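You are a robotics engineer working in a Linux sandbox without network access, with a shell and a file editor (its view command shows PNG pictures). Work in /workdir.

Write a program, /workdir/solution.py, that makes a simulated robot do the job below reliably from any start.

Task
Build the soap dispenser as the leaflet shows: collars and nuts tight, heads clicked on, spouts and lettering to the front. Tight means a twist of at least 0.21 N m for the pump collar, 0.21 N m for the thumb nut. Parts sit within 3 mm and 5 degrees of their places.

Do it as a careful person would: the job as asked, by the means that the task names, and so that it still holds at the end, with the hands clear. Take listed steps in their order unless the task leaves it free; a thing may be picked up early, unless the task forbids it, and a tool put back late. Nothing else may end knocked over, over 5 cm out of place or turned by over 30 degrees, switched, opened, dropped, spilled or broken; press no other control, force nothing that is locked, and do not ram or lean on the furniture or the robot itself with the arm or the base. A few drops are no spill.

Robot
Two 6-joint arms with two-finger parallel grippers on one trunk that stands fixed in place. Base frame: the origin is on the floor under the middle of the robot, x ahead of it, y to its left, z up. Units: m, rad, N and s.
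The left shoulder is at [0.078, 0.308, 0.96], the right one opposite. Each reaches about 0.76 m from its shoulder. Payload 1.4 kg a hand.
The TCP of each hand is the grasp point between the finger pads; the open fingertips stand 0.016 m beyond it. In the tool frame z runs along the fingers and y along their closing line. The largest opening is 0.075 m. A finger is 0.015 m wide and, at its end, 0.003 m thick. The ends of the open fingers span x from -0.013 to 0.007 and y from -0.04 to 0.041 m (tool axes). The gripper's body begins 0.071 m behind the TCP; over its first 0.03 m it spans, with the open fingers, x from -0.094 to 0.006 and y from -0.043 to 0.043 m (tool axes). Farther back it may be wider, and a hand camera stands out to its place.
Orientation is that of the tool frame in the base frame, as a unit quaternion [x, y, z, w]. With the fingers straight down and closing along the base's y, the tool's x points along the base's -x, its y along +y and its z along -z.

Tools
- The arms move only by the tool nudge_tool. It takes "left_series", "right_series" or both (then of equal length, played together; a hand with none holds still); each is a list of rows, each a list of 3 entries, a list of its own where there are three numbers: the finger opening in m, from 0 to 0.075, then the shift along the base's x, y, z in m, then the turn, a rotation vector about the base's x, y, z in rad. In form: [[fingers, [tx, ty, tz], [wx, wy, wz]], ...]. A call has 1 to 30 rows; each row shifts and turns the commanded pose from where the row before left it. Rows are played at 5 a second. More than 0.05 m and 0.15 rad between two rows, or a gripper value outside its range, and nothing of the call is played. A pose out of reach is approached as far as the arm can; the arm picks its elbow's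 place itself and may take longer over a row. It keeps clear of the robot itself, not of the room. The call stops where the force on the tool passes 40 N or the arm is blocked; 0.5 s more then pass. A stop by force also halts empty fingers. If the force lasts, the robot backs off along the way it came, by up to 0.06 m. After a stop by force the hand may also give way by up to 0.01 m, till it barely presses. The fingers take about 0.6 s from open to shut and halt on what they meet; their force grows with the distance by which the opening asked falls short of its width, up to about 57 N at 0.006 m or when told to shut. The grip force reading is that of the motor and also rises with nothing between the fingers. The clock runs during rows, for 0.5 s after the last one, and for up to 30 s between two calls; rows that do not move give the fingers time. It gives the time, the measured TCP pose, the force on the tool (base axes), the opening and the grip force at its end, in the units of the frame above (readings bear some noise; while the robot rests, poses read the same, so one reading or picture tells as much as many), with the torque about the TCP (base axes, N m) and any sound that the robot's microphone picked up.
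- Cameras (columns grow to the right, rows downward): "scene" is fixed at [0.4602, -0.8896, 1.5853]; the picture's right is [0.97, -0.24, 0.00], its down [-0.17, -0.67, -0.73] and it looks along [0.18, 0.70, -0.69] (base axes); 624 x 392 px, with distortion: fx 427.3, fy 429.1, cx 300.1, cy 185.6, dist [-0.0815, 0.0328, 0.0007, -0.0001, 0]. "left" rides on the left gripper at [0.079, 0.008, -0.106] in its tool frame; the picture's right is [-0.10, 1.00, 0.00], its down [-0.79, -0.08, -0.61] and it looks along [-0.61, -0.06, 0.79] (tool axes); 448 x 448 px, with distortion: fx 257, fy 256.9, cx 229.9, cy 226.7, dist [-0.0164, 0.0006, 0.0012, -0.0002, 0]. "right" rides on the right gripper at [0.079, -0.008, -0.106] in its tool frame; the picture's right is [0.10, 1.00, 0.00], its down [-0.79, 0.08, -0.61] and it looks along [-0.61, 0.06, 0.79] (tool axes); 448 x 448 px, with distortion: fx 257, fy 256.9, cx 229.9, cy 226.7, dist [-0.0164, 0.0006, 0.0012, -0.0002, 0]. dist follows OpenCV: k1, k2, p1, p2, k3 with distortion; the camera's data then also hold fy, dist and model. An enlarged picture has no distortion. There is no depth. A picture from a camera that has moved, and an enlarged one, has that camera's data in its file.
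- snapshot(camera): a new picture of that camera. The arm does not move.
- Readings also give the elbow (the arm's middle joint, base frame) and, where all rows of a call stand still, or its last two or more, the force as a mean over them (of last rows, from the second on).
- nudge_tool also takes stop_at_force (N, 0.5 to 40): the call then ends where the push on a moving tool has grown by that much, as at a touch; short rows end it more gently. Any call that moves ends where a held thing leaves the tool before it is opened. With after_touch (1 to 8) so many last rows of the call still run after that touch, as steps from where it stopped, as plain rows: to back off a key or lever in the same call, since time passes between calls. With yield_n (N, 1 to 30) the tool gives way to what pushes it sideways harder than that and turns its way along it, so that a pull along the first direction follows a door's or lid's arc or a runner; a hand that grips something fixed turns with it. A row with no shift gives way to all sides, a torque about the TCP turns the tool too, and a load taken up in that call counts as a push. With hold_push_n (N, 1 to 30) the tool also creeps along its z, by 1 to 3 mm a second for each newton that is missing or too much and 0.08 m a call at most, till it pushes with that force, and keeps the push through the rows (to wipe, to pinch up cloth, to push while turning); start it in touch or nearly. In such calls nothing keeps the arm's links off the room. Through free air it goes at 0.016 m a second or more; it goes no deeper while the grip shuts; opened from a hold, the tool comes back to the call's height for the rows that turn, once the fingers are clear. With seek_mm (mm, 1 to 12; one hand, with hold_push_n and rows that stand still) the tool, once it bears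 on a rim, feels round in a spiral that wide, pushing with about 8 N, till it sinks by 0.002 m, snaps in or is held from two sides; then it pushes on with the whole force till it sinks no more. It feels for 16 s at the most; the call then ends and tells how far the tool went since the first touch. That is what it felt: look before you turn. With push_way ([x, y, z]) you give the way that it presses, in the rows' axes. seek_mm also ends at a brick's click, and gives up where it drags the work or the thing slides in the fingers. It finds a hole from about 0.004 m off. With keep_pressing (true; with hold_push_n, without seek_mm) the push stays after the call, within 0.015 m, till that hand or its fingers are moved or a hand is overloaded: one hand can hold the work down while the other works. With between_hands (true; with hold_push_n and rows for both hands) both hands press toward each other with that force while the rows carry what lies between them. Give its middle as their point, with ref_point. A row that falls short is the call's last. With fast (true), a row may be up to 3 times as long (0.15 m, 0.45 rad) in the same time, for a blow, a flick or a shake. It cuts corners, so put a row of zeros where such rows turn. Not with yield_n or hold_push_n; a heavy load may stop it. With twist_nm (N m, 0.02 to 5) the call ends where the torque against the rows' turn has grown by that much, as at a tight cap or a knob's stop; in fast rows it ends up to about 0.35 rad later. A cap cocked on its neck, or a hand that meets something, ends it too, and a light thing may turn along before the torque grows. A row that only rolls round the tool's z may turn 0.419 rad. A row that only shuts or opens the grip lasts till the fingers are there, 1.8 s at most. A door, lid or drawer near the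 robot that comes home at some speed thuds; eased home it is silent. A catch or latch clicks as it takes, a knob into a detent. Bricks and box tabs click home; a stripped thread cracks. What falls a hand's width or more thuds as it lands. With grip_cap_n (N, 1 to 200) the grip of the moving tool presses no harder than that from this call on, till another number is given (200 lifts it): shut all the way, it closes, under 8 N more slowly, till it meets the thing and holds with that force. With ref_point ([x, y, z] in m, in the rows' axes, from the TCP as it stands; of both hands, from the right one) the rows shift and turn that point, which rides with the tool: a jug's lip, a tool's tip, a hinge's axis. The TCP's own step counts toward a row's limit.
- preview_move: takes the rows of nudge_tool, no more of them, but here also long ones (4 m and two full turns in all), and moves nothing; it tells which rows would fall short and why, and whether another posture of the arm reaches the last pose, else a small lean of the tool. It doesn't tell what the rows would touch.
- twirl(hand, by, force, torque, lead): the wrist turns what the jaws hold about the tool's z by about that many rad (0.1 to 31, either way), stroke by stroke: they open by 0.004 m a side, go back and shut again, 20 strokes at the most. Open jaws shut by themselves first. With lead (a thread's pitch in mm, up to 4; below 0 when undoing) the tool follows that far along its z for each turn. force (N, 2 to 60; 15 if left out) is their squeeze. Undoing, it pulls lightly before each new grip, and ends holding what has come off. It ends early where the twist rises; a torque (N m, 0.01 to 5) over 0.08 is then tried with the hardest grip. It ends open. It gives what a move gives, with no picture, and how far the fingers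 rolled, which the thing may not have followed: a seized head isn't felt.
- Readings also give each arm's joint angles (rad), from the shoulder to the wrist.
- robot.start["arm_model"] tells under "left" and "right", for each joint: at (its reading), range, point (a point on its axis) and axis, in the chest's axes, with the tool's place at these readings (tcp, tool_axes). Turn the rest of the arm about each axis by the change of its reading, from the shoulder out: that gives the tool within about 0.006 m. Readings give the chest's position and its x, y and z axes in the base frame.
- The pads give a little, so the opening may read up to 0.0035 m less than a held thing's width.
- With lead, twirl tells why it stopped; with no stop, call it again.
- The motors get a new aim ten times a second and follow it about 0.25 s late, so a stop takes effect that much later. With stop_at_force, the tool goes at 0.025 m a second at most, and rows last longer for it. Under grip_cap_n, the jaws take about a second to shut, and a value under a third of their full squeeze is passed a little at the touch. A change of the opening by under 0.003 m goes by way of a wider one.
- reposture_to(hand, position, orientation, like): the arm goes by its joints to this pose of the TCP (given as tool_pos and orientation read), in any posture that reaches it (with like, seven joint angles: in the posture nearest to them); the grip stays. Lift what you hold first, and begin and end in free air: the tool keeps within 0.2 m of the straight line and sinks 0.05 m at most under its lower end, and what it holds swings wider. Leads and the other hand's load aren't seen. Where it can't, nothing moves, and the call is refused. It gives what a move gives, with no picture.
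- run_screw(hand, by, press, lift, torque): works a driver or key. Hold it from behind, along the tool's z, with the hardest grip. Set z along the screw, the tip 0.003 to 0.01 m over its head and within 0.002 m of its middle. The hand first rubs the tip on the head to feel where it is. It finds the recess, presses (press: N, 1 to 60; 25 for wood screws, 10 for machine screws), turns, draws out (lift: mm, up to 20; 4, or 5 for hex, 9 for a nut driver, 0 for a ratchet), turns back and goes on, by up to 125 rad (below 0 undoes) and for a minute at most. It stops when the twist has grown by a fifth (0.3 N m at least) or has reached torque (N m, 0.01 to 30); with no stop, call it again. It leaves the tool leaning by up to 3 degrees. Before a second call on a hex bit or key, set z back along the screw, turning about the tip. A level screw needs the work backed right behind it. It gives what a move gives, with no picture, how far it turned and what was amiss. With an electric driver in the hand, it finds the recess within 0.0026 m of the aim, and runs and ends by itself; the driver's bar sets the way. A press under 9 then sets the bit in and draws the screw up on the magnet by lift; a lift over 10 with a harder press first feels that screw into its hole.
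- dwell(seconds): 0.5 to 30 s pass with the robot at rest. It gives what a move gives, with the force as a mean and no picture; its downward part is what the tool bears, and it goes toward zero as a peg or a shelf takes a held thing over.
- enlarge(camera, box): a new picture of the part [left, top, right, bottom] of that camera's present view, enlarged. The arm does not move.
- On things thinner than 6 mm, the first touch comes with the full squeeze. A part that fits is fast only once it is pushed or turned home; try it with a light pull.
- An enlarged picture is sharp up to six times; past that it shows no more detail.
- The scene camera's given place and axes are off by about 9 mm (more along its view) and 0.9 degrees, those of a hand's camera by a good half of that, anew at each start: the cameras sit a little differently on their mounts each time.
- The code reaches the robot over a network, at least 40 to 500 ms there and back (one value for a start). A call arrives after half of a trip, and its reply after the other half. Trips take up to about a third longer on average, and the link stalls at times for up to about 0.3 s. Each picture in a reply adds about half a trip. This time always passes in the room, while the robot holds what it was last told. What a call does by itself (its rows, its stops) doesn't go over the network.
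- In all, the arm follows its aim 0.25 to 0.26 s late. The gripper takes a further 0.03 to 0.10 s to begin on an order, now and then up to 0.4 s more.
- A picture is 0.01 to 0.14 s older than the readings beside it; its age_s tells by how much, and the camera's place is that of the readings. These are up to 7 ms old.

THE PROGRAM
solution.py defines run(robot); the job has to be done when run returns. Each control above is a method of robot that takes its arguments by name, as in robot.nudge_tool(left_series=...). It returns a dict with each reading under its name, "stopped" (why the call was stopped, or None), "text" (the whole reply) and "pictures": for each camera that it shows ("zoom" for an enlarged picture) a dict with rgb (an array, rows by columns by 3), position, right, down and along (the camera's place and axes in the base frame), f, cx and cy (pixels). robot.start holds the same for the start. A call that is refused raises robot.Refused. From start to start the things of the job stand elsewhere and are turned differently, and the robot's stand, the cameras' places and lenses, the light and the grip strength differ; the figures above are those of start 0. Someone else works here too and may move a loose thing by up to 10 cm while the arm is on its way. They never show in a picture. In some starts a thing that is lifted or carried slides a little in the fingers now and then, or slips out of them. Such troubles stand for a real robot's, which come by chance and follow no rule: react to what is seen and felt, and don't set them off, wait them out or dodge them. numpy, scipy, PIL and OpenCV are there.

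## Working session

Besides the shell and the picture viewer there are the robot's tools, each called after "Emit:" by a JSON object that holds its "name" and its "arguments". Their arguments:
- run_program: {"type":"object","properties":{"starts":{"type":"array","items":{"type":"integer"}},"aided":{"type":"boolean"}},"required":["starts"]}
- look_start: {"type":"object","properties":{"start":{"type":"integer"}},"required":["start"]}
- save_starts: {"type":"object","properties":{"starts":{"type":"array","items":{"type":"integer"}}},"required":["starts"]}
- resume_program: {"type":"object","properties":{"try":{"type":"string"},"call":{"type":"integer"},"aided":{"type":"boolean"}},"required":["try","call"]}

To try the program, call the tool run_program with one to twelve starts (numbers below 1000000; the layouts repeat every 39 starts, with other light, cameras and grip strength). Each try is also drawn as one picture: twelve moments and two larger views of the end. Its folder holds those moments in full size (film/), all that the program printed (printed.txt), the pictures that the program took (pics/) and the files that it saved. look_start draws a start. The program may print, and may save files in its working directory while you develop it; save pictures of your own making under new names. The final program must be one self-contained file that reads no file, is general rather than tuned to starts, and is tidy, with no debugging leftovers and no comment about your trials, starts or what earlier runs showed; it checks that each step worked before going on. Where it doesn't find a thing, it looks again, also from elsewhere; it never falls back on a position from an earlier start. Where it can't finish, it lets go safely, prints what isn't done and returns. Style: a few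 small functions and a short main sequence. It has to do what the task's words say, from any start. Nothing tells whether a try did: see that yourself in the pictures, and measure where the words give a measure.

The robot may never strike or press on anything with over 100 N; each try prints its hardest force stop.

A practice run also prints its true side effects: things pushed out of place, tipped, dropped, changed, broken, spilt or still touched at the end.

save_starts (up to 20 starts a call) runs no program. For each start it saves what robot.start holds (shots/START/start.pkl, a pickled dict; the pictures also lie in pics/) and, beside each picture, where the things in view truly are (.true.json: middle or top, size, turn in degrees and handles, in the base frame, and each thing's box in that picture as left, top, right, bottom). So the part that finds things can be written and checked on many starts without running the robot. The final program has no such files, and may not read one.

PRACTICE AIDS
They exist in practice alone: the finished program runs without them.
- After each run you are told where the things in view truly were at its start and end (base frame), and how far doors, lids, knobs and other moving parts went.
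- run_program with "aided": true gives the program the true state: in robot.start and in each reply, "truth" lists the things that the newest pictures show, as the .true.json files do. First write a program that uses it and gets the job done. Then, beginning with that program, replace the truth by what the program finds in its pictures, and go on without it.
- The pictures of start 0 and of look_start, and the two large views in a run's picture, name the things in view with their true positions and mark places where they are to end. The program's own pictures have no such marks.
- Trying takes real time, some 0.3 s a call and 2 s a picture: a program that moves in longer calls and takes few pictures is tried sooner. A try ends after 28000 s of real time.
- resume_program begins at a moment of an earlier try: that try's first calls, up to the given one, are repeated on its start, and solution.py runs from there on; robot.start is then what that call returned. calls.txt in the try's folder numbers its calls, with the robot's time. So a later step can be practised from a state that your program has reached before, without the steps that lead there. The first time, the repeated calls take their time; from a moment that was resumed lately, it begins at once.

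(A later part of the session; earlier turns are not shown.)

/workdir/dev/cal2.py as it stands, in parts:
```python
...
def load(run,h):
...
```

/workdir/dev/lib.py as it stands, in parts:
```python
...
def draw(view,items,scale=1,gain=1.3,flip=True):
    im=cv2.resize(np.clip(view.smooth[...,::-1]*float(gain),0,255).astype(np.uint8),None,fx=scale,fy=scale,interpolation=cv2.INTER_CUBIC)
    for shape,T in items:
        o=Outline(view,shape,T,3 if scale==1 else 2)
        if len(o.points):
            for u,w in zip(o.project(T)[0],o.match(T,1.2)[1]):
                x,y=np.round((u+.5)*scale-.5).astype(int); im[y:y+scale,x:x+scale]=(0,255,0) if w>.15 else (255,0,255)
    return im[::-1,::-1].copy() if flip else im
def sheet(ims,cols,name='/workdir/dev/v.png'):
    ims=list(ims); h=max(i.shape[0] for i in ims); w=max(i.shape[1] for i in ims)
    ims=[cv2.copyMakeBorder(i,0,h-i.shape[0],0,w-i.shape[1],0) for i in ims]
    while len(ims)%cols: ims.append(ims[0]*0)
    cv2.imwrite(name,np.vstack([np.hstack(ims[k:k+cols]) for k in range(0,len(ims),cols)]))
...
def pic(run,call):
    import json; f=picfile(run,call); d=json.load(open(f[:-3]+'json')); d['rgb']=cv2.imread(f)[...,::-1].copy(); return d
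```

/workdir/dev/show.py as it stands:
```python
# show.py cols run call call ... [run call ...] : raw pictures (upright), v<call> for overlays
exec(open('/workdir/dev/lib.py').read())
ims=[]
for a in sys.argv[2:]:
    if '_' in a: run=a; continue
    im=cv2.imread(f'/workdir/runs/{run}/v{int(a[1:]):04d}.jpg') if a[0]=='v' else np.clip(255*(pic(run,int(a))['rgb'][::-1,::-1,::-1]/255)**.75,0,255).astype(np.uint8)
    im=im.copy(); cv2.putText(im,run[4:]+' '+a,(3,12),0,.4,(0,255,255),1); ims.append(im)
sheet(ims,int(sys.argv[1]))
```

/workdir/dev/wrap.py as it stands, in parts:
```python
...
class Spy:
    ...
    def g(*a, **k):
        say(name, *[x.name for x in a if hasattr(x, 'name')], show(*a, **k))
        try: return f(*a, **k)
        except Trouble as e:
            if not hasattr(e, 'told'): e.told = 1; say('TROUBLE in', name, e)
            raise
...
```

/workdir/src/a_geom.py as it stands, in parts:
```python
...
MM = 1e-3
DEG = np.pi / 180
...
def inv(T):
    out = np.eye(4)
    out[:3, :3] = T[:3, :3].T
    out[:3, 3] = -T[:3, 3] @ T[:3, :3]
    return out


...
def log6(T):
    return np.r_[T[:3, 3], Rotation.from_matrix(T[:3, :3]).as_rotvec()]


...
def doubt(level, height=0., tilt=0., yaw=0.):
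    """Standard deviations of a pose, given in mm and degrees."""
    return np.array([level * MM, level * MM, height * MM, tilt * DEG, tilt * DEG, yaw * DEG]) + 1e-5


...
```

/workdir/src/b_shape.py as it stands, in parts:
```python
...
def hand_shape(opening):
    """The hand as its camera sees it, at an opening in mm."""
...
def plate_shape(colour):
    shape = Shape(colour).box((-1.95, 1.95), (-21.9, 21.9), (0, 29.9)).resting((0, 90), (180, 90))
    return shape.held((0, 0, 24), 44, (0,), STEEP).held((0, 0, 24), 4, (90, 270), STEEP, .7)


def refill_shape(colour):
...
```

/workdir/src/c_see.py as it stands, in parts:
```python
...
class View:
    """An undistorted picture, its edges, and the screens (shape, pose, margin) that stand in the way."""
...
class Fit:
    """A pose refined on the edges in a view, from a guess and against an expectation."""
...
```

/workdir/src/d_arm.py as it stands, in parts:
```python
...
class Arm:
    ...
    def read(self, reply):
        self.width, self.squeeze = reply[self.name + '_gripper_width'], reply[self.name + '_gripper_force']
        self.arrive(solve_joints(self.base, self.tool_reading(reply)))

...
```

```bash
cd /workdir && cat > dev/lg.sh <<'EOF'
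#!/bin/bash
# lg.sh run from to [grep -v pattern]
awk -v a=$2 -v b=$3 '{c=substr($2,2)+0; if($2 ~ /^c[0-9]+$/){keep=(c>=a&&c<=b)} if(keep){$1="";print}}' /workdir/runs/$1/log.txt | sed -E 's/ tilt [0-9.]+//; s/ [0-9.]+s$//; s/ +/ /g; s/^ //' | grep -vE "${4:-^$}" | cut -c1-${5:-160}
EOF
chmod +x dev/lg.sh; grep -E "CHECKP|plan " runs/012_start10/log.txt | cut -c1-150;  dev/lg.sh 012_start10 60 150 "discover" | head -90
```

```text
 178.2 c85 CHECKPOINT survey
 178.2 c85 plan orange plate left w44 z24 yaw 1 pitch 22 slack 1.08 -> yaw -15 pitch 22 slack 0.71 final 0.1s
 529.8 c433 CHECKPOINT orange plate
 529.8 c433 plan purple plate left w44 z24 yaw 1 pitch 30 slack 1.10 -> yaw -15 pitch 31 slack 1.19 final 0.1s
 607.8 c498 CHECKPOINT purple plate
 607.8 c498 plan green plate left w44 z24 yaw 0 pitch 30 slack 0.95 -> yaw -15 pitch 31 slack 1.19 final 0.1s
 820.8 c710 CHECKPOINT end
c85 CHECKPOINT survey
c85 plan orange plate left w44 z24 yaw 1 pitch 22 slack 1.08 -> yaw -15 pitch 22 slack 0.71 final
c85 pick left orange plate
c88 fit l orange plate OK sc 0.70 tint 0.80 n 321 sur 3.1 moved (2.33 0.78 -0.19 | -0.17 -2.50 -0.38) truth [-6.1 2. 0.3]
c90 fit l orange plate OK sc 0.64 tint 0.70 n 331 sur 3.2 moved (0.70 -1.50 -0.21 | -0.19 -0.81 -0.17) truth [-5.8 1.2 0.2]
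c92 settle True 2 (2.61 1.54 -3.45 | -0.05 -1.29 -0.15) -> (-0.07 -0.16 -0.58 | -0.42 -0.46 -0.05)
c93 grip 0.0 -> 43.2 54N
c95 fit l orange plate OK sc 0.65 tint 0.83 n 392 sur 0.9 moved (-1.29 -0.11 0.64 | -0.32 0.57 0.25) truth [-6. 2.3 1.5]
c95 enter left
c97 fit l orange plate OK sc 0.58 tint 0.89 n 386 sur 0.2 moved (0.04 -0.05 0.09 | -0.02 -0.13 0.03) truth [-6.8 -1.3 3.3]
c98 fit l bracket OK sc 0.37 tint 1.00 n 879 sur 11.1 moved (-1.02 -6.66 0.02 | -0.70 -0.25 -0.30) truth [-3.6 3. -0.5]
c98 fit l orange plate OK sc 0.50 tint 1.00 n 122 sur 1.0 moved (0.05 -0.03 -0.11 | -0.06 -0.01 -0.00) truth [-4.6 3.1 2.6]
c98 SEAT orange plate True (3.4 6.5 28.8 | 0.5 0.1 0.2) sd [0.4 0.2 0.3]
c100 fit l bracket OK sc 0.42 tint 1.00 n 560 sur 5.3 moved (0.70 -0.33 -0.51 | 0.07 -0.11 0.09) truth [-3.2 2.7 -0.5]
c100 fit l orange plate OK sc 0.57 tint 0.94 n 319 sur 0.4 moved (0.04 -0.01 0.02 | -0.00 -0.06 -0.04) truth [-5.5 1.6 3.3]
c100 SEAT orange plate True (0.1 1.3 16.5 | -0.2 0.2 0.1) sd [0.3 0.2 0.3]
c108 settle False 8 (-0.40 -1.31 -5.52 | 0.15 -0.20 -0.08) -> (-0.41 1.10 -0.35 | 0.31 0.20 -0.10)
c109 fit l bracket OK sc 0.43 tint 0.96 n 559 sur 4.6 moved (-0.17 0.14 -0.77 | 0.16 0.06 0.12) truth [-3. 2.3 -0.6]
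c109 fit l orange plate OK sc 0.60 tint 0.94 n 318 sur 0.3 moved (-0.01 0.00 0.04 | 0.07 -0.01 0.09) truth [-6. 1.2 3.4]
c109 SEAT orange plate True (0.8 -0.5 11.7 | -0.4 -0.3 0.1) sd [0.3 0.2 0.2]
c117 settle False 8 (-0.65 0.74 -0.74 | 0.45 0.19 -0.11) -> (-0.35 0.54 -0.91 | 0.14 0.05 0.11)
c118 fit l bracket OK sc 0.43 tint 0.96 n 590 sur 2.9 moved (-0.49 -0.03 -0.57 | 0.07 0.05 -0.01) truth [-3.1 2.1 -0.6]
c118 fit l orange plate OK sc 0.59 tint 1.00 n 318 sur 0.3 moved (-0.01 -0.00 0.01 | 0.06 0.02 0.09) truth [-6. 1.3 3.3]
c118 SEAT orange plate True (0.9 -0.2 11.7 | -0.1 -0.1 0.1) sd [0.3 0.2 0.2]
c126 settle False 8 (-0.86 0.42 -0.73 | 0.14 0.07 -0.10) -> (-0.35 0.74 -0.62 | 0.15 -0.02 0.01)
c129 settle False 3 (-0.35 0.72 -4.12 | 0.15 -0.02 0.01) -> (-0.68 0.80 -3.65 | -0.45 -0.19 0.24)
c132 settle False 3 (-0.68 0.78 -7.15 | -0.45 -0.19 0.24) -> (-0.73 1.56 -5.62 | 0.41 0.49 0.78)
c134 fit l bracket OK sc 0.46 tint 0.92 n 583 sur 10.1 moved (1.68 0.14 0.54 | -0.08 -0.42 0.06) truth [-3. 2.6 -0.6]
c134 fit l orange plate OK sc 0.60 tint 0.94 n 318 sur 0.5 moved (-0.00 0.00 0.02 | 0.04 -0.03 0.03) truth [-5.7 2.2 4.2]
c134 SEAT orange plate True (-1.4 0.7 12.7 | -0.1 0.3 -0.4) sd [0.3 0.2 0.2]
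c142 settle False 8 (1.19 -1.05 -1.69 | -0.01 -0.31 0.39) -> (-0.71 1.51 -1.32 | 0.01 -0.03 -0.19)
c143 fit l bracket OK sc 0.44 tint 0.96 n 491 sur 5.7 moved (-0.27 -0.30 -0.54 | -0.02 -0.09 -0.13) truth [-3.4 2.7 -0.7]
c143 fit l orange plate OK sc 0.63 tint 0.94 n 318 sur 3.2 moved (-0.01 0.00 -0.02 | -0.01 0.09 -0.06) truth [-6.5 1.8 3.7]
c143 SEAT orange plate True (1.9 -1.0 12.2 | -0.0 0.2 0.3) sd [0.3 0.2 0.3]
```

```bash
cd /workdir && python3 dev/show.py 3 012_start10 v90 v95 v98 v100 v118 v143
```

```text
(no output)
```

View /workdir/dev/v.png

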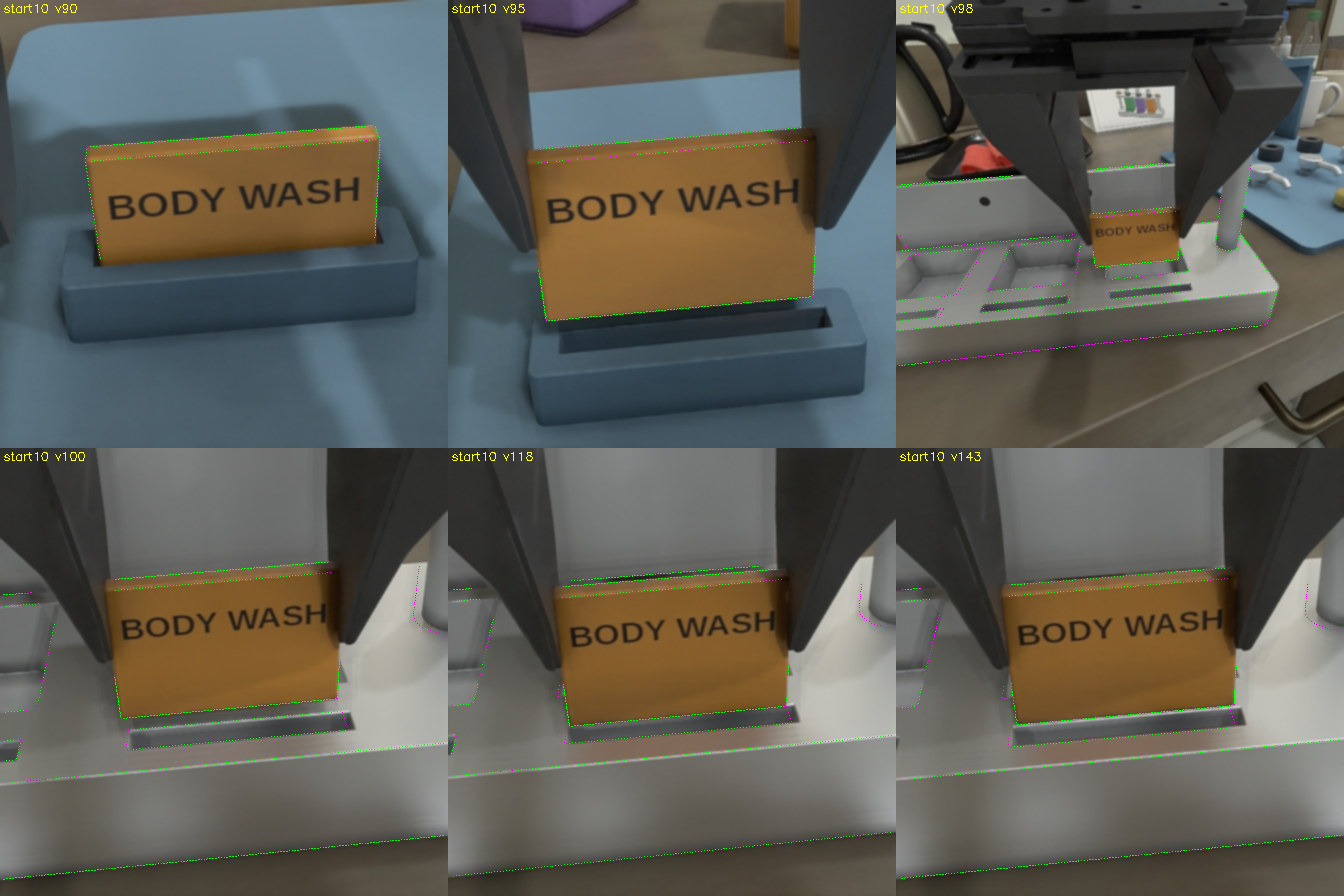

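```bash
cd /workdir && cat >> dev/lib.py <<'EOF'
def fmt(T): return '(%.1f %.1f %.1f | %.1f %.1f %.1f)' % (*T[:3, 3] * 1e3, *log6(T)[3:] / DEG)
def shape_of(n):
    w=n.split()
    if w[-1]=='plate': return plate_shape(w[0])
    if w[-1]=='refill': return refill_shape(w[0])
    return {'bracket':bracket_shape,'insert':insert_shape,'collar':collar_shape,'lock':bar_shape,'nut':nut_shape,'head':head_shape,'left':left_mat_shape,'right':right_mat_shape}[w[0]]()
import functools; shape_of=functools.lru_cache(None)(shape_of)
def load_fits(run): return pickle.load(open(f'/workdir/runs/{run}/fits.pkl','rb'))
def screens_of(f): return [(shape_of(n),T,m) for n,T,m in f['screens'][:-2] if n]+[(hand_shape(round(w/MM)),T,m) for w,(n,T,m) in zip(f['widths'],f['screens'][-2:])]
EOF
cat > dev/t.py <<'EOF'
exec(open('/workdir/dev/lib.py').read())
run='012_start10'; F=load_fits(run); ims=[]
for c in 98,100,109,118,134,143:
    v=View(pic(run,c)); P={}; items=[]
    for f in F:
        if f['pic']==c:
            v.screens=screens_of(f); sh=shape_of(f['name']); g=Fit(v,sh,f['pose'],f['pose'],np.diag(doubt(8,8,3,3)**2),5); g=Fit(v,sh,g.pose,g.pose,np.diag(doubt(8,8,3,3)**2),3); P[f['name']]=g.pose,f['pose']; items.append((sh,g.pose))
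            print(c,f['name'],'%.2f'%g.score,fmt(inv(f['pose'])@g.pose),np.sqrt(np.diag(np.linalg.inv(g.weight)))*1e3)
    print('   rel free',fmt(inv(P['bracket'][0])@P['orange plate'][0]),'run',fmt(inv(P['bracket'][1])@P['orange plate'][1]))
    if c in(98,100): v.screens=[(a,b,.0006) for a,b in items]+v.screens[-2:]; ims.append(draw(v,items,2,1.3))
sheet(ims,2)
EOF
python3 dev/t.py
```

```text
98 bracket 0.38 (0.8 -0.3 -0.4 | -0.0 -0.5 -0.0) [0.3  0.19 0.2  2.5  3.41 2.63]
98 orange plate 0.51 (0.5 -0.2 -0.5 | -0.6 0.3 -0.6) [ 0.98  0.26  0.86 37.06 23.76 51.27]
   rel free (-30.4 -61.5 47.7 | -0.1 0.9 -0.3) run (-30.6 -61.6 47.6 | 0.5 0.1 0.2)
100 bracket 0.51 (-1.6 -0.9 3.5 | -0.0 -2.0 0.0) [0.36 0.19 0.42 4.58 3.66 4.16]
100 orange plate 0.57 (0.0 -0.0 -0.0 | -0.1 -0.0 -0.2) [ 0.41  0.14  0.32 10.17  7.69 12.85]
   rel free (-31.3 -65.8 33.3 | -0.3 2.1 -0.1) run (-34.0 -66.6 35.8 | -0.2 0.1 0.1)
109 bracket 0.47 (1.2 -2.6 -1.1 | -0.6 -0.5 -0.4) [0.34 0.16 0.34 4.08 2.99 3.93]
109 orange plate 0.60 (-0.1 0.0 0.1 | 0.3 -0.0 0.5) [ 0.42  0.14  0.32  9.99  7.81 12.68]
   rel free (-33.8 -66.5 31.7 | 0.6 0.2 1.0) run (-33.3 -68.5 31.0 | -0.4 -0.3 0.1)
118 bracket 0.46 (0.9 -2.6 -0.9 | -0.5 -0.4 -0.4) [0.34 0.16 0.34 4.05 2.99 3.9 ]
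118 orange plate 0.60 (-0.1 0.0 0.0 | 0.5 0.0 0.6) [ 0.42  0.14  0.32  9.95  7.89 12.63]
   rel free (-33.5 -66.1 31.4 | 0.9 0.4 1.1) run (-33.2 -68.2 30.9 | -0.1 -0.0 0.1)
134 bracket 0.47 (0.4 -0.1 -0.4 | -0.3 -0.0 -0.3) [0.37 0.2  0.37 4.61 3.   4.45]
134 orange plate 0.60 (-0.1 0.0 0.1 | 0.3 -0.1 0.4) [ 0.41  0.14  0.32  9.98  7.74 12.59]
   rel free (-35.5 -67.5 32.0 | 0.6 0.5 0.2) run (-35.3 -67.3 31.8 | 0.0 0.5 -0.4)
143 bracket 0.44 (0.5 -2.9 -0.6 | -0.5 0.0 -0.4) [0.34 0.16 0.35 4.19 3.02 3.97]
143 orange plate 0.63 (0.2 -0.0 -0.2 | -0.3 0.4 -0.5) [ 0.42  0.14  0.31  9.94  7.79 12.59]
   rel free (-32.2 -66.7 31.2 | 0.2 1.1 0.2) run (-32.4 -69.0 31.4 | 0.0 0.6 0.2)
```

View /workdir/dev/v.png

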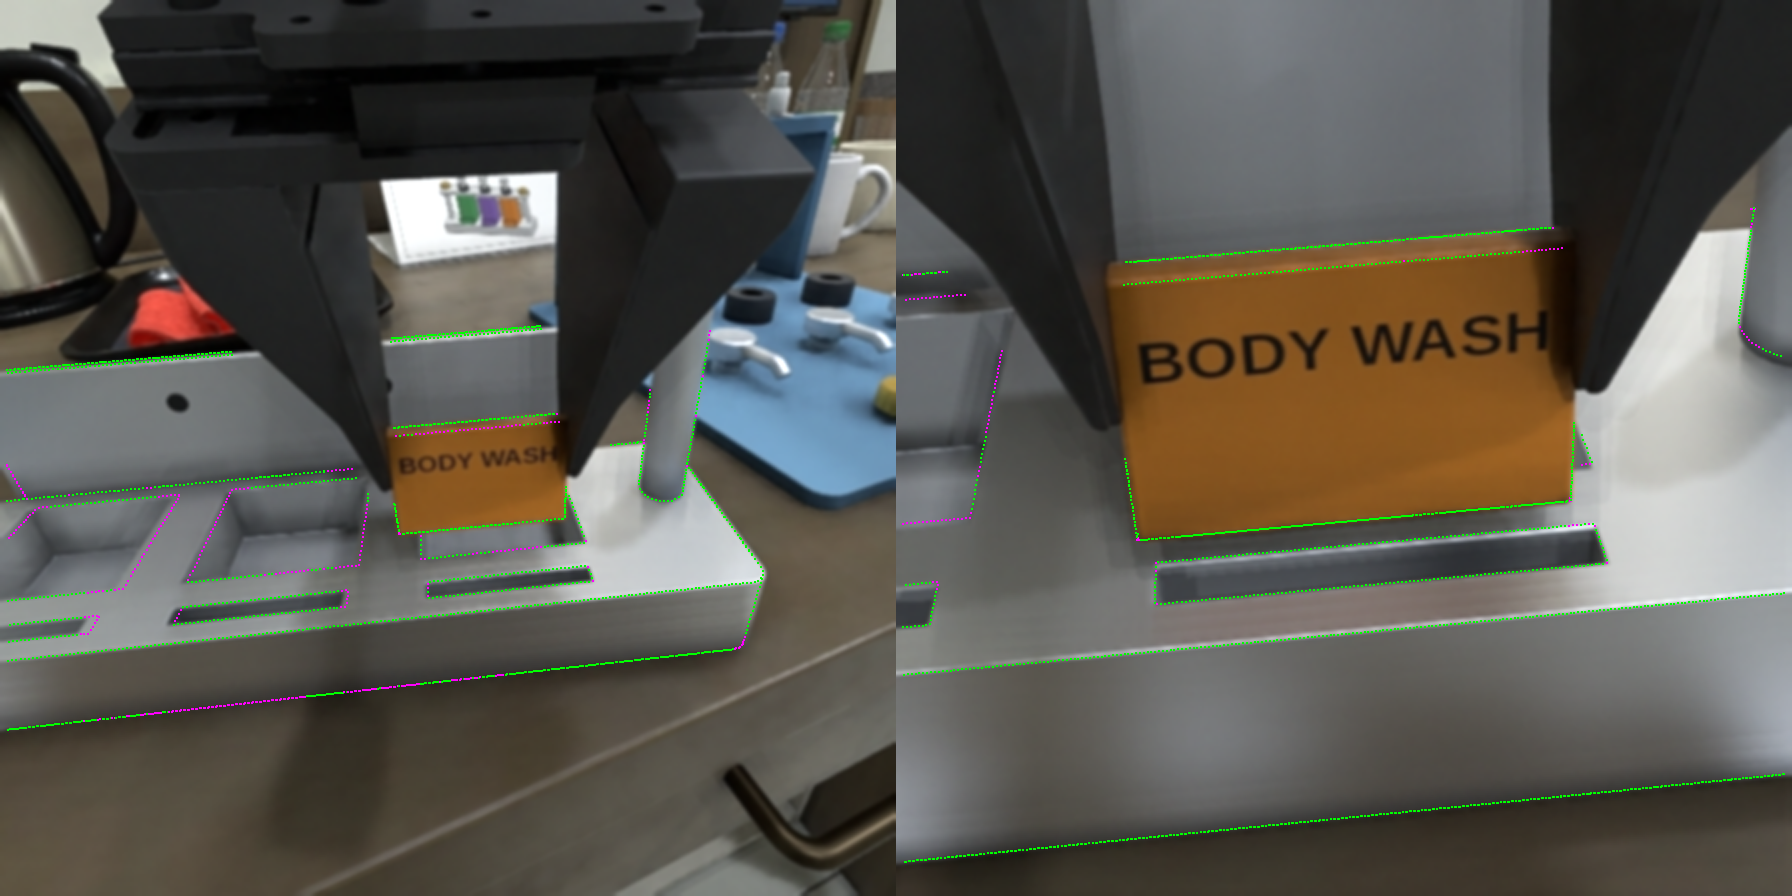

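```bash
cd /workdir && dev/lg.sh 012_start10 405 520 "discover|fit . (orange|purple|green) plate OK" 130 | head -60; cat > dev/t.py <<'EOF'
import pickle,numpy as np
np.set_printoptions(precision=1,suppress=True,linewidth=200)
M=pickle.load(open('/workdir/runs/012_start10/moves.pkl','rb'))
e=np.array([m['effort']-m['lag'] for m in M])*1e3; print('effort-lag mean',e.mean(0),'sd',e.std(0),'max',abs(e).max(0))
for a,b in zip(M,M[1:]):
    if 99<=b['n']<=112 or 447<=b['n']<=462: print(b['n'],'dq',(b['q']-a['q'])*1e3,'dcmd',(b['q']+b['lag']-a['q']-a['lag'])*1e3,'lag',b['lag']*1e3,'F',b['force'])
EOF
python3 dev/t.py
```

```text
c409 settle False 8 (-3.02 0.95 0.50 | -0.02 0.09 0.05) -> (1.65 -0.32 0.08 | -0.25 -0.39 -0.03)
c410 fit l bracket OK sc 0.40 tint 0.96 n 581 sur 8.1 moved (-0.87 0.53 0.26 | 0.04 -0.18 -0.08) truth [-7.5 1.9 -1. ]
c410 SEAT orange plate True (2.1 -0.5 10.0 | 0.1 0.6 0.1) sd [0.2 0.1 0.2]
c418 settle False 8 (0.38 0.44 1.02 | -0.27 -0.57 -0.12) -> (2.96 -1.75 3.98 | -0.75 -0.57 -0.23)
c421 settle False 3 (3.00 -1.81 0.49 | -0.75 -0.57 -0.23) -> (2.47 -1.79 1.68 | -0.58 -0.36 -0.33)
c424 settle False 3 (2.52 -1.85 -1.82 | -0.58 -0.36 -0.33) -> (1.76 -1.11 1.29 | -0.46 -0.21 -0.46)
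c424 push_home left
c427 settle False 2 (-0.51 -0.45 -2.62 | -0.37 -0.13 -0.29) -> (-0.23 0.19 -3.38 | -0.10 -0.02 -0.05)
c428 press [0. 0. 0.] moved (-0.57 -0.90 0.80 | -0.01 -0.03 -0.02) F [-1.2 1.9 1. ]
c429 fit l bracket OK sc 0.44 tint 0.96 n 536 sur 30.9 moved (3.52 -2.04 0.07 | -0.13 -0.07 0.14) truth [-5.2 -0.2 -1. ]
c429 SEAT orange plate True (-3.5 1.0 0.5 | 0.2 0.1 -0.0) sd [0.2 0.2 0.2]
c429 let_go left
c430 press [0. 0. 0.] moved (0.15 0.13 0.55 | 0.02 -0.03 -0.08) F [-2. 2.3 -0.2]
c431 grip 57.2 -> 56.9 0N
c433 fit l bracket OK sc 0.46 tint 1.00 n 775 sur 13.5 moved (0.31 2.59 -1.40 | 0.32 0.20 0.43) truth [-4.2 0. -1.1]
c433 SEAT orange plate True (-1.1 1.0 -0.3 | -0.4 -0.8 -0.4) sd [0.3 0.2 0.4]
c433 CHECKPOINT orange plate
c433 plan purple plate left w44 z24 yaw 1 pitch 30 slack 1.10 -> yaw -15 pitch 31 slack 1.19 final
c433 pick left purple plate
c439 settle True 2 (3.63 -0.79 -3.29 | 0.06 0.13 0.42) -> (-0.24 -0.30 -0.05 | 0.16 1.07 0.23)
c440 grip 0.0 -> 42.7 54N
c442 enter left
c446 fit l bracket OK sc 0.33 tint 1.00 n 1021 sur 10.4 moved (-0.66 1.46 1.59 | -0.01 0.35 0.04) truth [-4.3 1.5 -0.8]
c446 SEAT purple plate True (2.7 0.4 29.1 | -0.0 -0.3 0.1) sd [0.4 0.2 0.2]
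c448 fit l bracket OK sc 0.43 tint 1.00 n 599 sur 23.2 moved (2.13 -0.09 -0.55 | 0.01 -0.01 0.15) truth [-2.6 0.5 -0.9]
c448 fit l orange plate BAD none moved (0.00 0.00 0.00 | 0.00 0.00 0.00) truth [-3. 0.9 2.7]
c448 SEAT purple plate True (-1.7 1.3 15.2 | 0.1 -0.3 -0.1) sd [0.3 0.2 0.2]
c456 settle False 8 (1.32 -1.78 -4.14 | -0.03 0.32 0.09) -> (1.54 -0.57 -0.06 | -0.27 -0.02 0.06)
c457 fit l bracket OK sc 0.45 tint 0.95 n 520 sur 6.1 moved (0.12 0.79 -0.88 | 0.10 0.12 0.11) truth [-1.9 0.4 -0.9]
c457 fit l orange plate BAD none moved (0.00 0.00 0.00 | 0.00 0.00 0.00) truth [-2.2 0.8 2.6]
c457 SEAT purple plate True (-1.5 -0.4 11.2 | 0.1 -0.2 -0.0) sd [0.3 0.2 0.2]
c465 settle False 8 (1.52 -0.01 -0.18 | -0.03 0.22 0.01) -> (1.46 -1.19 10.08 | -0.01 -0.52 0.03)
c466 fit l bracket OK sc 0.43 tint 1.00 n 542 sur 21.3 moved (2.47 -1.64 0.30 | -0.09 -0.31 -0.02) truth [-0.9 -1.1 -1. ]
c466 fit l orange plate BAD none moved (0.00 0.00 0.00 | 0.00 0.00 0.00) truth [-1.2 -0.7 2.6]
c466 SEAT purple plate True (-3.9 2.3 0.2 | -0.1 1.0 0.0) sd [0.3 0.2 0.2]
c474 settle False 8 (3.09 -3.10 10.89 | -0.16 -0.94 -0.02) -> (0.14 -2.61 0.07 | -0.80 0.40 0.34)
c475 fit l bracket OK sc 0.43 tint 1.00 n 470 sur 15.3 moved (3.15 -0.04 0.76 | -0.08 -0.44 0.34) truth [ 0.3 -1.3 -1. ]
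c475 fit l orange plate BAD none moved (0.00 0.00 0.00 | 0.00 0.00 0.00) truth [ 0.3 -1.1 2.5]
c475 SEAT purple plate True (-3.2 2.8 9.7 | 0.9 -0.0 -0.9) sd [0.3 0.8 0.2]
c483 settle False 8 (2.39 -3.49 1.36 | -0.87 0.25 0.87) -> (-1.63 1.33 1.01 | 0.31 0.03 -0.11)
c486 settle False 3 (-1.59 1.28 -2.49 | 0.31 0.03 -0.11) -> (-1.61 1.79 -2.68 | 0.37 0.08 -0.14)
c489 settle False 3 (-1.57 1.73 -6.18 | 0.37 0.08 -0.14) -> (-0.88 1.04 1.48 | -0.13 -0.35 -0.15)
c489 push_home left
c492 settle False 2 (1.96 1.00 -3.08 | 0.11 -0.62 0.23) -> (1.95 1.25 -3.16 | 0.18 -0.46 0.20)
c493 press [0. 0. 0.] moved (-0.68 -1.08 0.89 | -0.08 0.01 -0.14) F [-0.1 0.4 0.9]
c494 fit l bracket OK sc 0.44 tint 1.00 n 549 sur 11.3 moved (2.47 0.69 0.26 | 0.01 -0.08 0.03) truth [-3.9 2.6 -1. ]
c494 fit l orange plate BAD sc 0.00 tint 1.00 n 71 sur 0.0 moved (0.00 0.00 0.00 | 0.00 0.00 0.00) truth [-4. 1.8 2.6]
c494 SEAT purple plate True (-3.8 -3.4 0.4 | -0.4 0.5 -0.3) sd [0.3 0.2 0.2]
c494 let_go left
c495 press [0. 0. 0.] moved (-0.63 -0.25 0.47 | -0.00 -0.05 -0.06) F [-0.4 0.8 0.3]
c496 grip 56.7 -> 56.5 0N
c498 fit l bracket OK sc 0.46 tint 1.00 n 746 sur 15.9 moved (0.48 0.45 -2.00 | 0.15 0.17 0.24) truth [-2.9 1.7 -1.1]
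c498 fit l orange plate BAD none moved (0.00 0.00 0.00 | 0.00 0.00 0.00) truth [-2.8 0.9 2.4]
c498 SEAT purple plate True (0.6 -0.3 0.4 | 0.2 0.5 0.1) sd [0.4 0.2 0.4]
c498 CHECKPOINT purple plate
c498 plan green plate left w44 z24 yaw 0 pitch 30 slack 0.95 -> yaw -15 pitch 31 slack 1.19 final
c498 pick left green plate
c504 settle True 2 (3.37 -1.27 -3.48 | -0.11 -0.36 -0.08) -> (0.33 0.03 -0.44 | 0.18 0.38 -0.35)
c505 grip 0.0 -> 42.9 54N
c507 enter left
effort-lag mean [ -1.1  -5.9  -2.  -12.9  -1.3   0.4] sd [  5.   19.8   9.6 100.7  15.7  12.5] max [ 17.1  52.2  33.  291.9  47.5  40.8]
99 dq [ -9.   13.1  28.6 -45.4  -4.8  11.4] dcmd [-13.8  18.2  25.2 -48.7 -33.2   7.5] lag [ -8.1  23.3  18.4 -23.1 -10.   13.9] F [0.6, 0.7, 1.5]
101 dq [ -2.4   7.1   5.  -17.7   0.8  -0.8] dcmd [ -2.   11.8   0.  -10.7   0.  -22.5] lag [ -7.7  28.   13.4 -16.1 -10.8  -7.8] F [1.0, -0.2, 2.6]
102 dq [-1.2  1.8  0.9 -2.4  2.8 -1.3] dcmd [-0.   4.   0.  -0.   0.  -7.9] lag [ -6.5  30.2  12.5 -13.7 -13.6 -14.5] F [1.0, -0.9, 3.9]
103 dq [ 3.6 -2.5  5.5 -4.1 -4.4 -5. ] dcmd [ 9.3  1.4  0.  27.2  0.  -0. ] lag [-0.8 34.1  7.  17.6 -9.3 -9.5] F [-0.2, -1.1, 4.1]
104 dq [ 1.7  0.3 -0.8  1.6  0.8 -1.7] dcmd [4.1 1.1 0.  3.4 0.  0. ] lag [  1.5  34.9   7.8  19.5 -10.   -7.8] F [-1.8, 1.7, 4.8]
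105 dq [ 0.3  0.5 -0.9  1.6  4.   7.5] dcmd [ 0.   2.9  0.   3.1 30.  28.2] lag [ 1.2 37.3  8.7 21.1 16.  12.9] F [-1.4, 1.9, 4.0]
106 dq [-0.6  1.7 -2.6  2.7  1.9  2.5] dcmd [0.  2.8 0.  2.5 3.2 2.7] lag [ 1.8 38.4 11.3 20.8 17.3 13. ] F [-3.6, 6.3, 3.3]
107 dq [ 0.5 -1.2  2.1 -2.5 -1.5 -0.4] dcmd [  1.2   0.    0.    2.9 -24.    0.8] lag [ 2.6 39.6  9.2 26.2 -5.3 14.3] F [-0.1, 0.1, 5.2]
108 dq [-0.1  2.6 -3.9  2.8  1.4  0.1] dcmd [  0.    1.1   0.    2.3   0.  -25.4] lag [  2.7  38.1  13.2  25.7  -6.6 -11.2] F [-4.5, 5.9, 4.3]
110 dq [ 0.4 -0.  -0.3  0.3 -0.1 -0.4] dcmd [ 0.   1.2  0.   2.8  0.  -0. ] lag [  2.2  39.3  13.5  28.3  -6.5 -10.7] F [0.2, -0.3, 5.6]
111 dq [-0.9  1.4 -1.6  1.9  1.6  0.9] dcmd [ 0.   4.   0.   2.5 -0.1 -1.5] lag [  3.2  42.   15.1  28.8  -8.2 -13.1] F [-5.0, 6.6, 3.1]
112 dq [ 0.7 -1.9  3.6 -3.4  0.8 -3.1] dcmd [ 0.   2.   0.   2.  24.7 -1.7] lag [  2.4  45.9  11.5  34.2  15.7 -11.7] F [-0.8, -0.5, 6.4]
447 dq [ -2.8  21.8  25.4 -40.4   0.9   1.9] dcmd [ -5.3  23.9  21.6 -39.1  -4.   -2.9] lag [ -5.4  24.2  13.6 -19.3  12.4  13.9] F [-0.5, 0.8, 2.3]
449 dq [ 0.2 11.5 -1.9 -8.3  1.3 -0.4] dcmd [  0.   13.  -27.3 -12.    0.    0.9] lag [ -5.6  25.7 -11.8 -23.   11.   15.2] F [-3.4, 5.8, 1.9]
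450 dq [ 2.9  0.5 -1.1  1.3  0.6 -0.9] dcmd [ 9.   4.  -3.6 -6.2  0.   2.2] lag [  0.5  29.1 -14.2 -30.5  10.4  18.3] F [-4.3, 7.1, 3.6]
451 dq [ 1.9  1.6 -3.   2.7  1.6  2.1] dcmd [ 5.3  6.8 -8.  -4.3  0.   3.6] lag [  4.   34.4 -19.2 -37.5   8.8  19.8] F [-6.5, 6.2, 3.7]
452 dq [ 2.6  1.9 -4.   3.6 -8.6 -1.9] dcmd [  6.8   3.3   0.   -9.5 -30.4   0. ] lag [  8.2  35.8 -15.2 -50.5 -12.9  21.7] F [-5.1, 7.2, 3.8]
453 dq [-0.6  0.4 -0.3  0.2  3.5  1.8] dcmd [  0.    2.2   0.  -10.1  29.6   2.8] lag [  8.8  37.6 -14.8 -60.8  13.2  22.6] F [-6.3, 5.9, 3.9]
454 dq [ 0.2  0.9 -1.   0.1 -0.1 -0.2] dcmd [ 2.8  3.1  0.  -9.7  0.   0.7] lag [ 11.3  39.8 -13.8 -70.6  13.3  23.6] F [-8.2, 7.2, 5.2]
455 dq [ 1.2  1.3 -2.4  2.3 -1.8 -0.5] dcmd [ 4.1  1.2  0.  -8.7  0.   2.5] lag [ 14.2  39.8 -11.4 -81.6  15.1  26.6] F [-8.7, 7.1, 6.2]
456 dq [-0.5 -0.5  1.  -1.7  2.   1.9] dcmd [ 2.1 -0.   0.  -7.3  0.   2. ] lag [ 16.9  40.3 -12.4 -87.2  13.1  26.7] F [-7.0, 6.5, 5.8]
458 dq [ 0.9 -0.5  2.2 -2.9 -4.1  2. ] dcmd [ 2.5 -0.  25.6 -6.3  0.  -0. ] lag [ 18.4  40.8  11.  -90.6  17.2  24.7] F [-4.8, 0.1, 6.9]
459 dq [ 0.3  0.5  0.5 -0.8  0.4  1.7] dcmd [ 5.4  2.8  0.  -5.4  0.   0. ] lag [ 23.5  43.1  10.5 -95.2  16.8  23. ] F [-5.9, 3.5, 8.3]
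460 dq [ 1.6  0.7 -0.5  0.2 -3.2  1.6] dcmd [ 5.1  3.6  0.  -4.9  0.  -0. ] lag [  27.    45.9   11.  -100.3   19.9   21.4] F [-6.5, 3.4, 8.3]
461 dq [ 0.2  0.6 -0.1 -0.5 -0.1 -0.2] dcmd [ 2.   3.   0.  -4.4  3.4 -0. ] lag [  28.8   48.4   11.1 -104.2   23.4   21.6] F [-6.3, 2.1, 9.7]
462 dq [ 1.3 -0.1  0.3 -0.2 -2.8  1.4] dcmd [ 4.4  0.   0.  -3.   2.4 -0. ] lag [  31.9   48.5   10.7 -107.    28.6   20.1] F [-6.8, 2.1, 10.0]
```

```bash
cd /workdir; wc -l src/* dev/*.py; ls runs
```

```text
   163 src/a_geom.py
   244 src/b_shape.py
   270 src/c_see.py
   265 src/d_arm.py
   138 src/e_cell.py
   200 src/f_move.py
    81 src/g_plan.py
   157 src/h_hand.py
    33 dev/base0.py
     7 dev/build.py
    25 dev/bun.py
    28 dev/cal.py
    51 dev/cal2.py
     6 dev/dump.py
    22 dev/e1.py
    11 dev/e2.py
    33 dev/e3.py
    21 dev/e4.py
    30 dev/e5.py
    28 dev/e6.py
    51 dev/e7.py
     6 dev/ed.py
    21 dev/fing.py
    80 dev/kin.py
    33 dev/kin0.py
    23 dev/leaf.py
    57 dev/lib.py
     5 dev/m1.py
    29 dev/m2.py
    50 dev/met1.py
    18 dev/met2.py
    29 dev/met3.py
    35 dev/met4.py
    15 dev/met5.py
    21 dev/met6.py
    17 dev/met7.py
    21 dev/met8.py
    79 dev/mock.py
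    11 dev/mont.py
     8 dev/shapes.py
     8 dev/show.py
     6 dev/t.py
    11 dev/t2.py
    12 dev/top.py
    15 dev/tr.py
   147 dev/vis.py
    95 dev/wrap.py
  2716 total
002_start0
003_start0
004_start12
004_start18
004_start2
004_start4
005_start12
006_start10
006_start18
006_start6
007_start10
008_start0
008_start12
009_start0
009_start12
010_start1
010_start11
010_start12
011_start0
011_start10
011_start12
011_start13
011_start17
011_start19
011_start3
011_start5
011_start7
011_start8
012_start10
012_start15
012_start18
```

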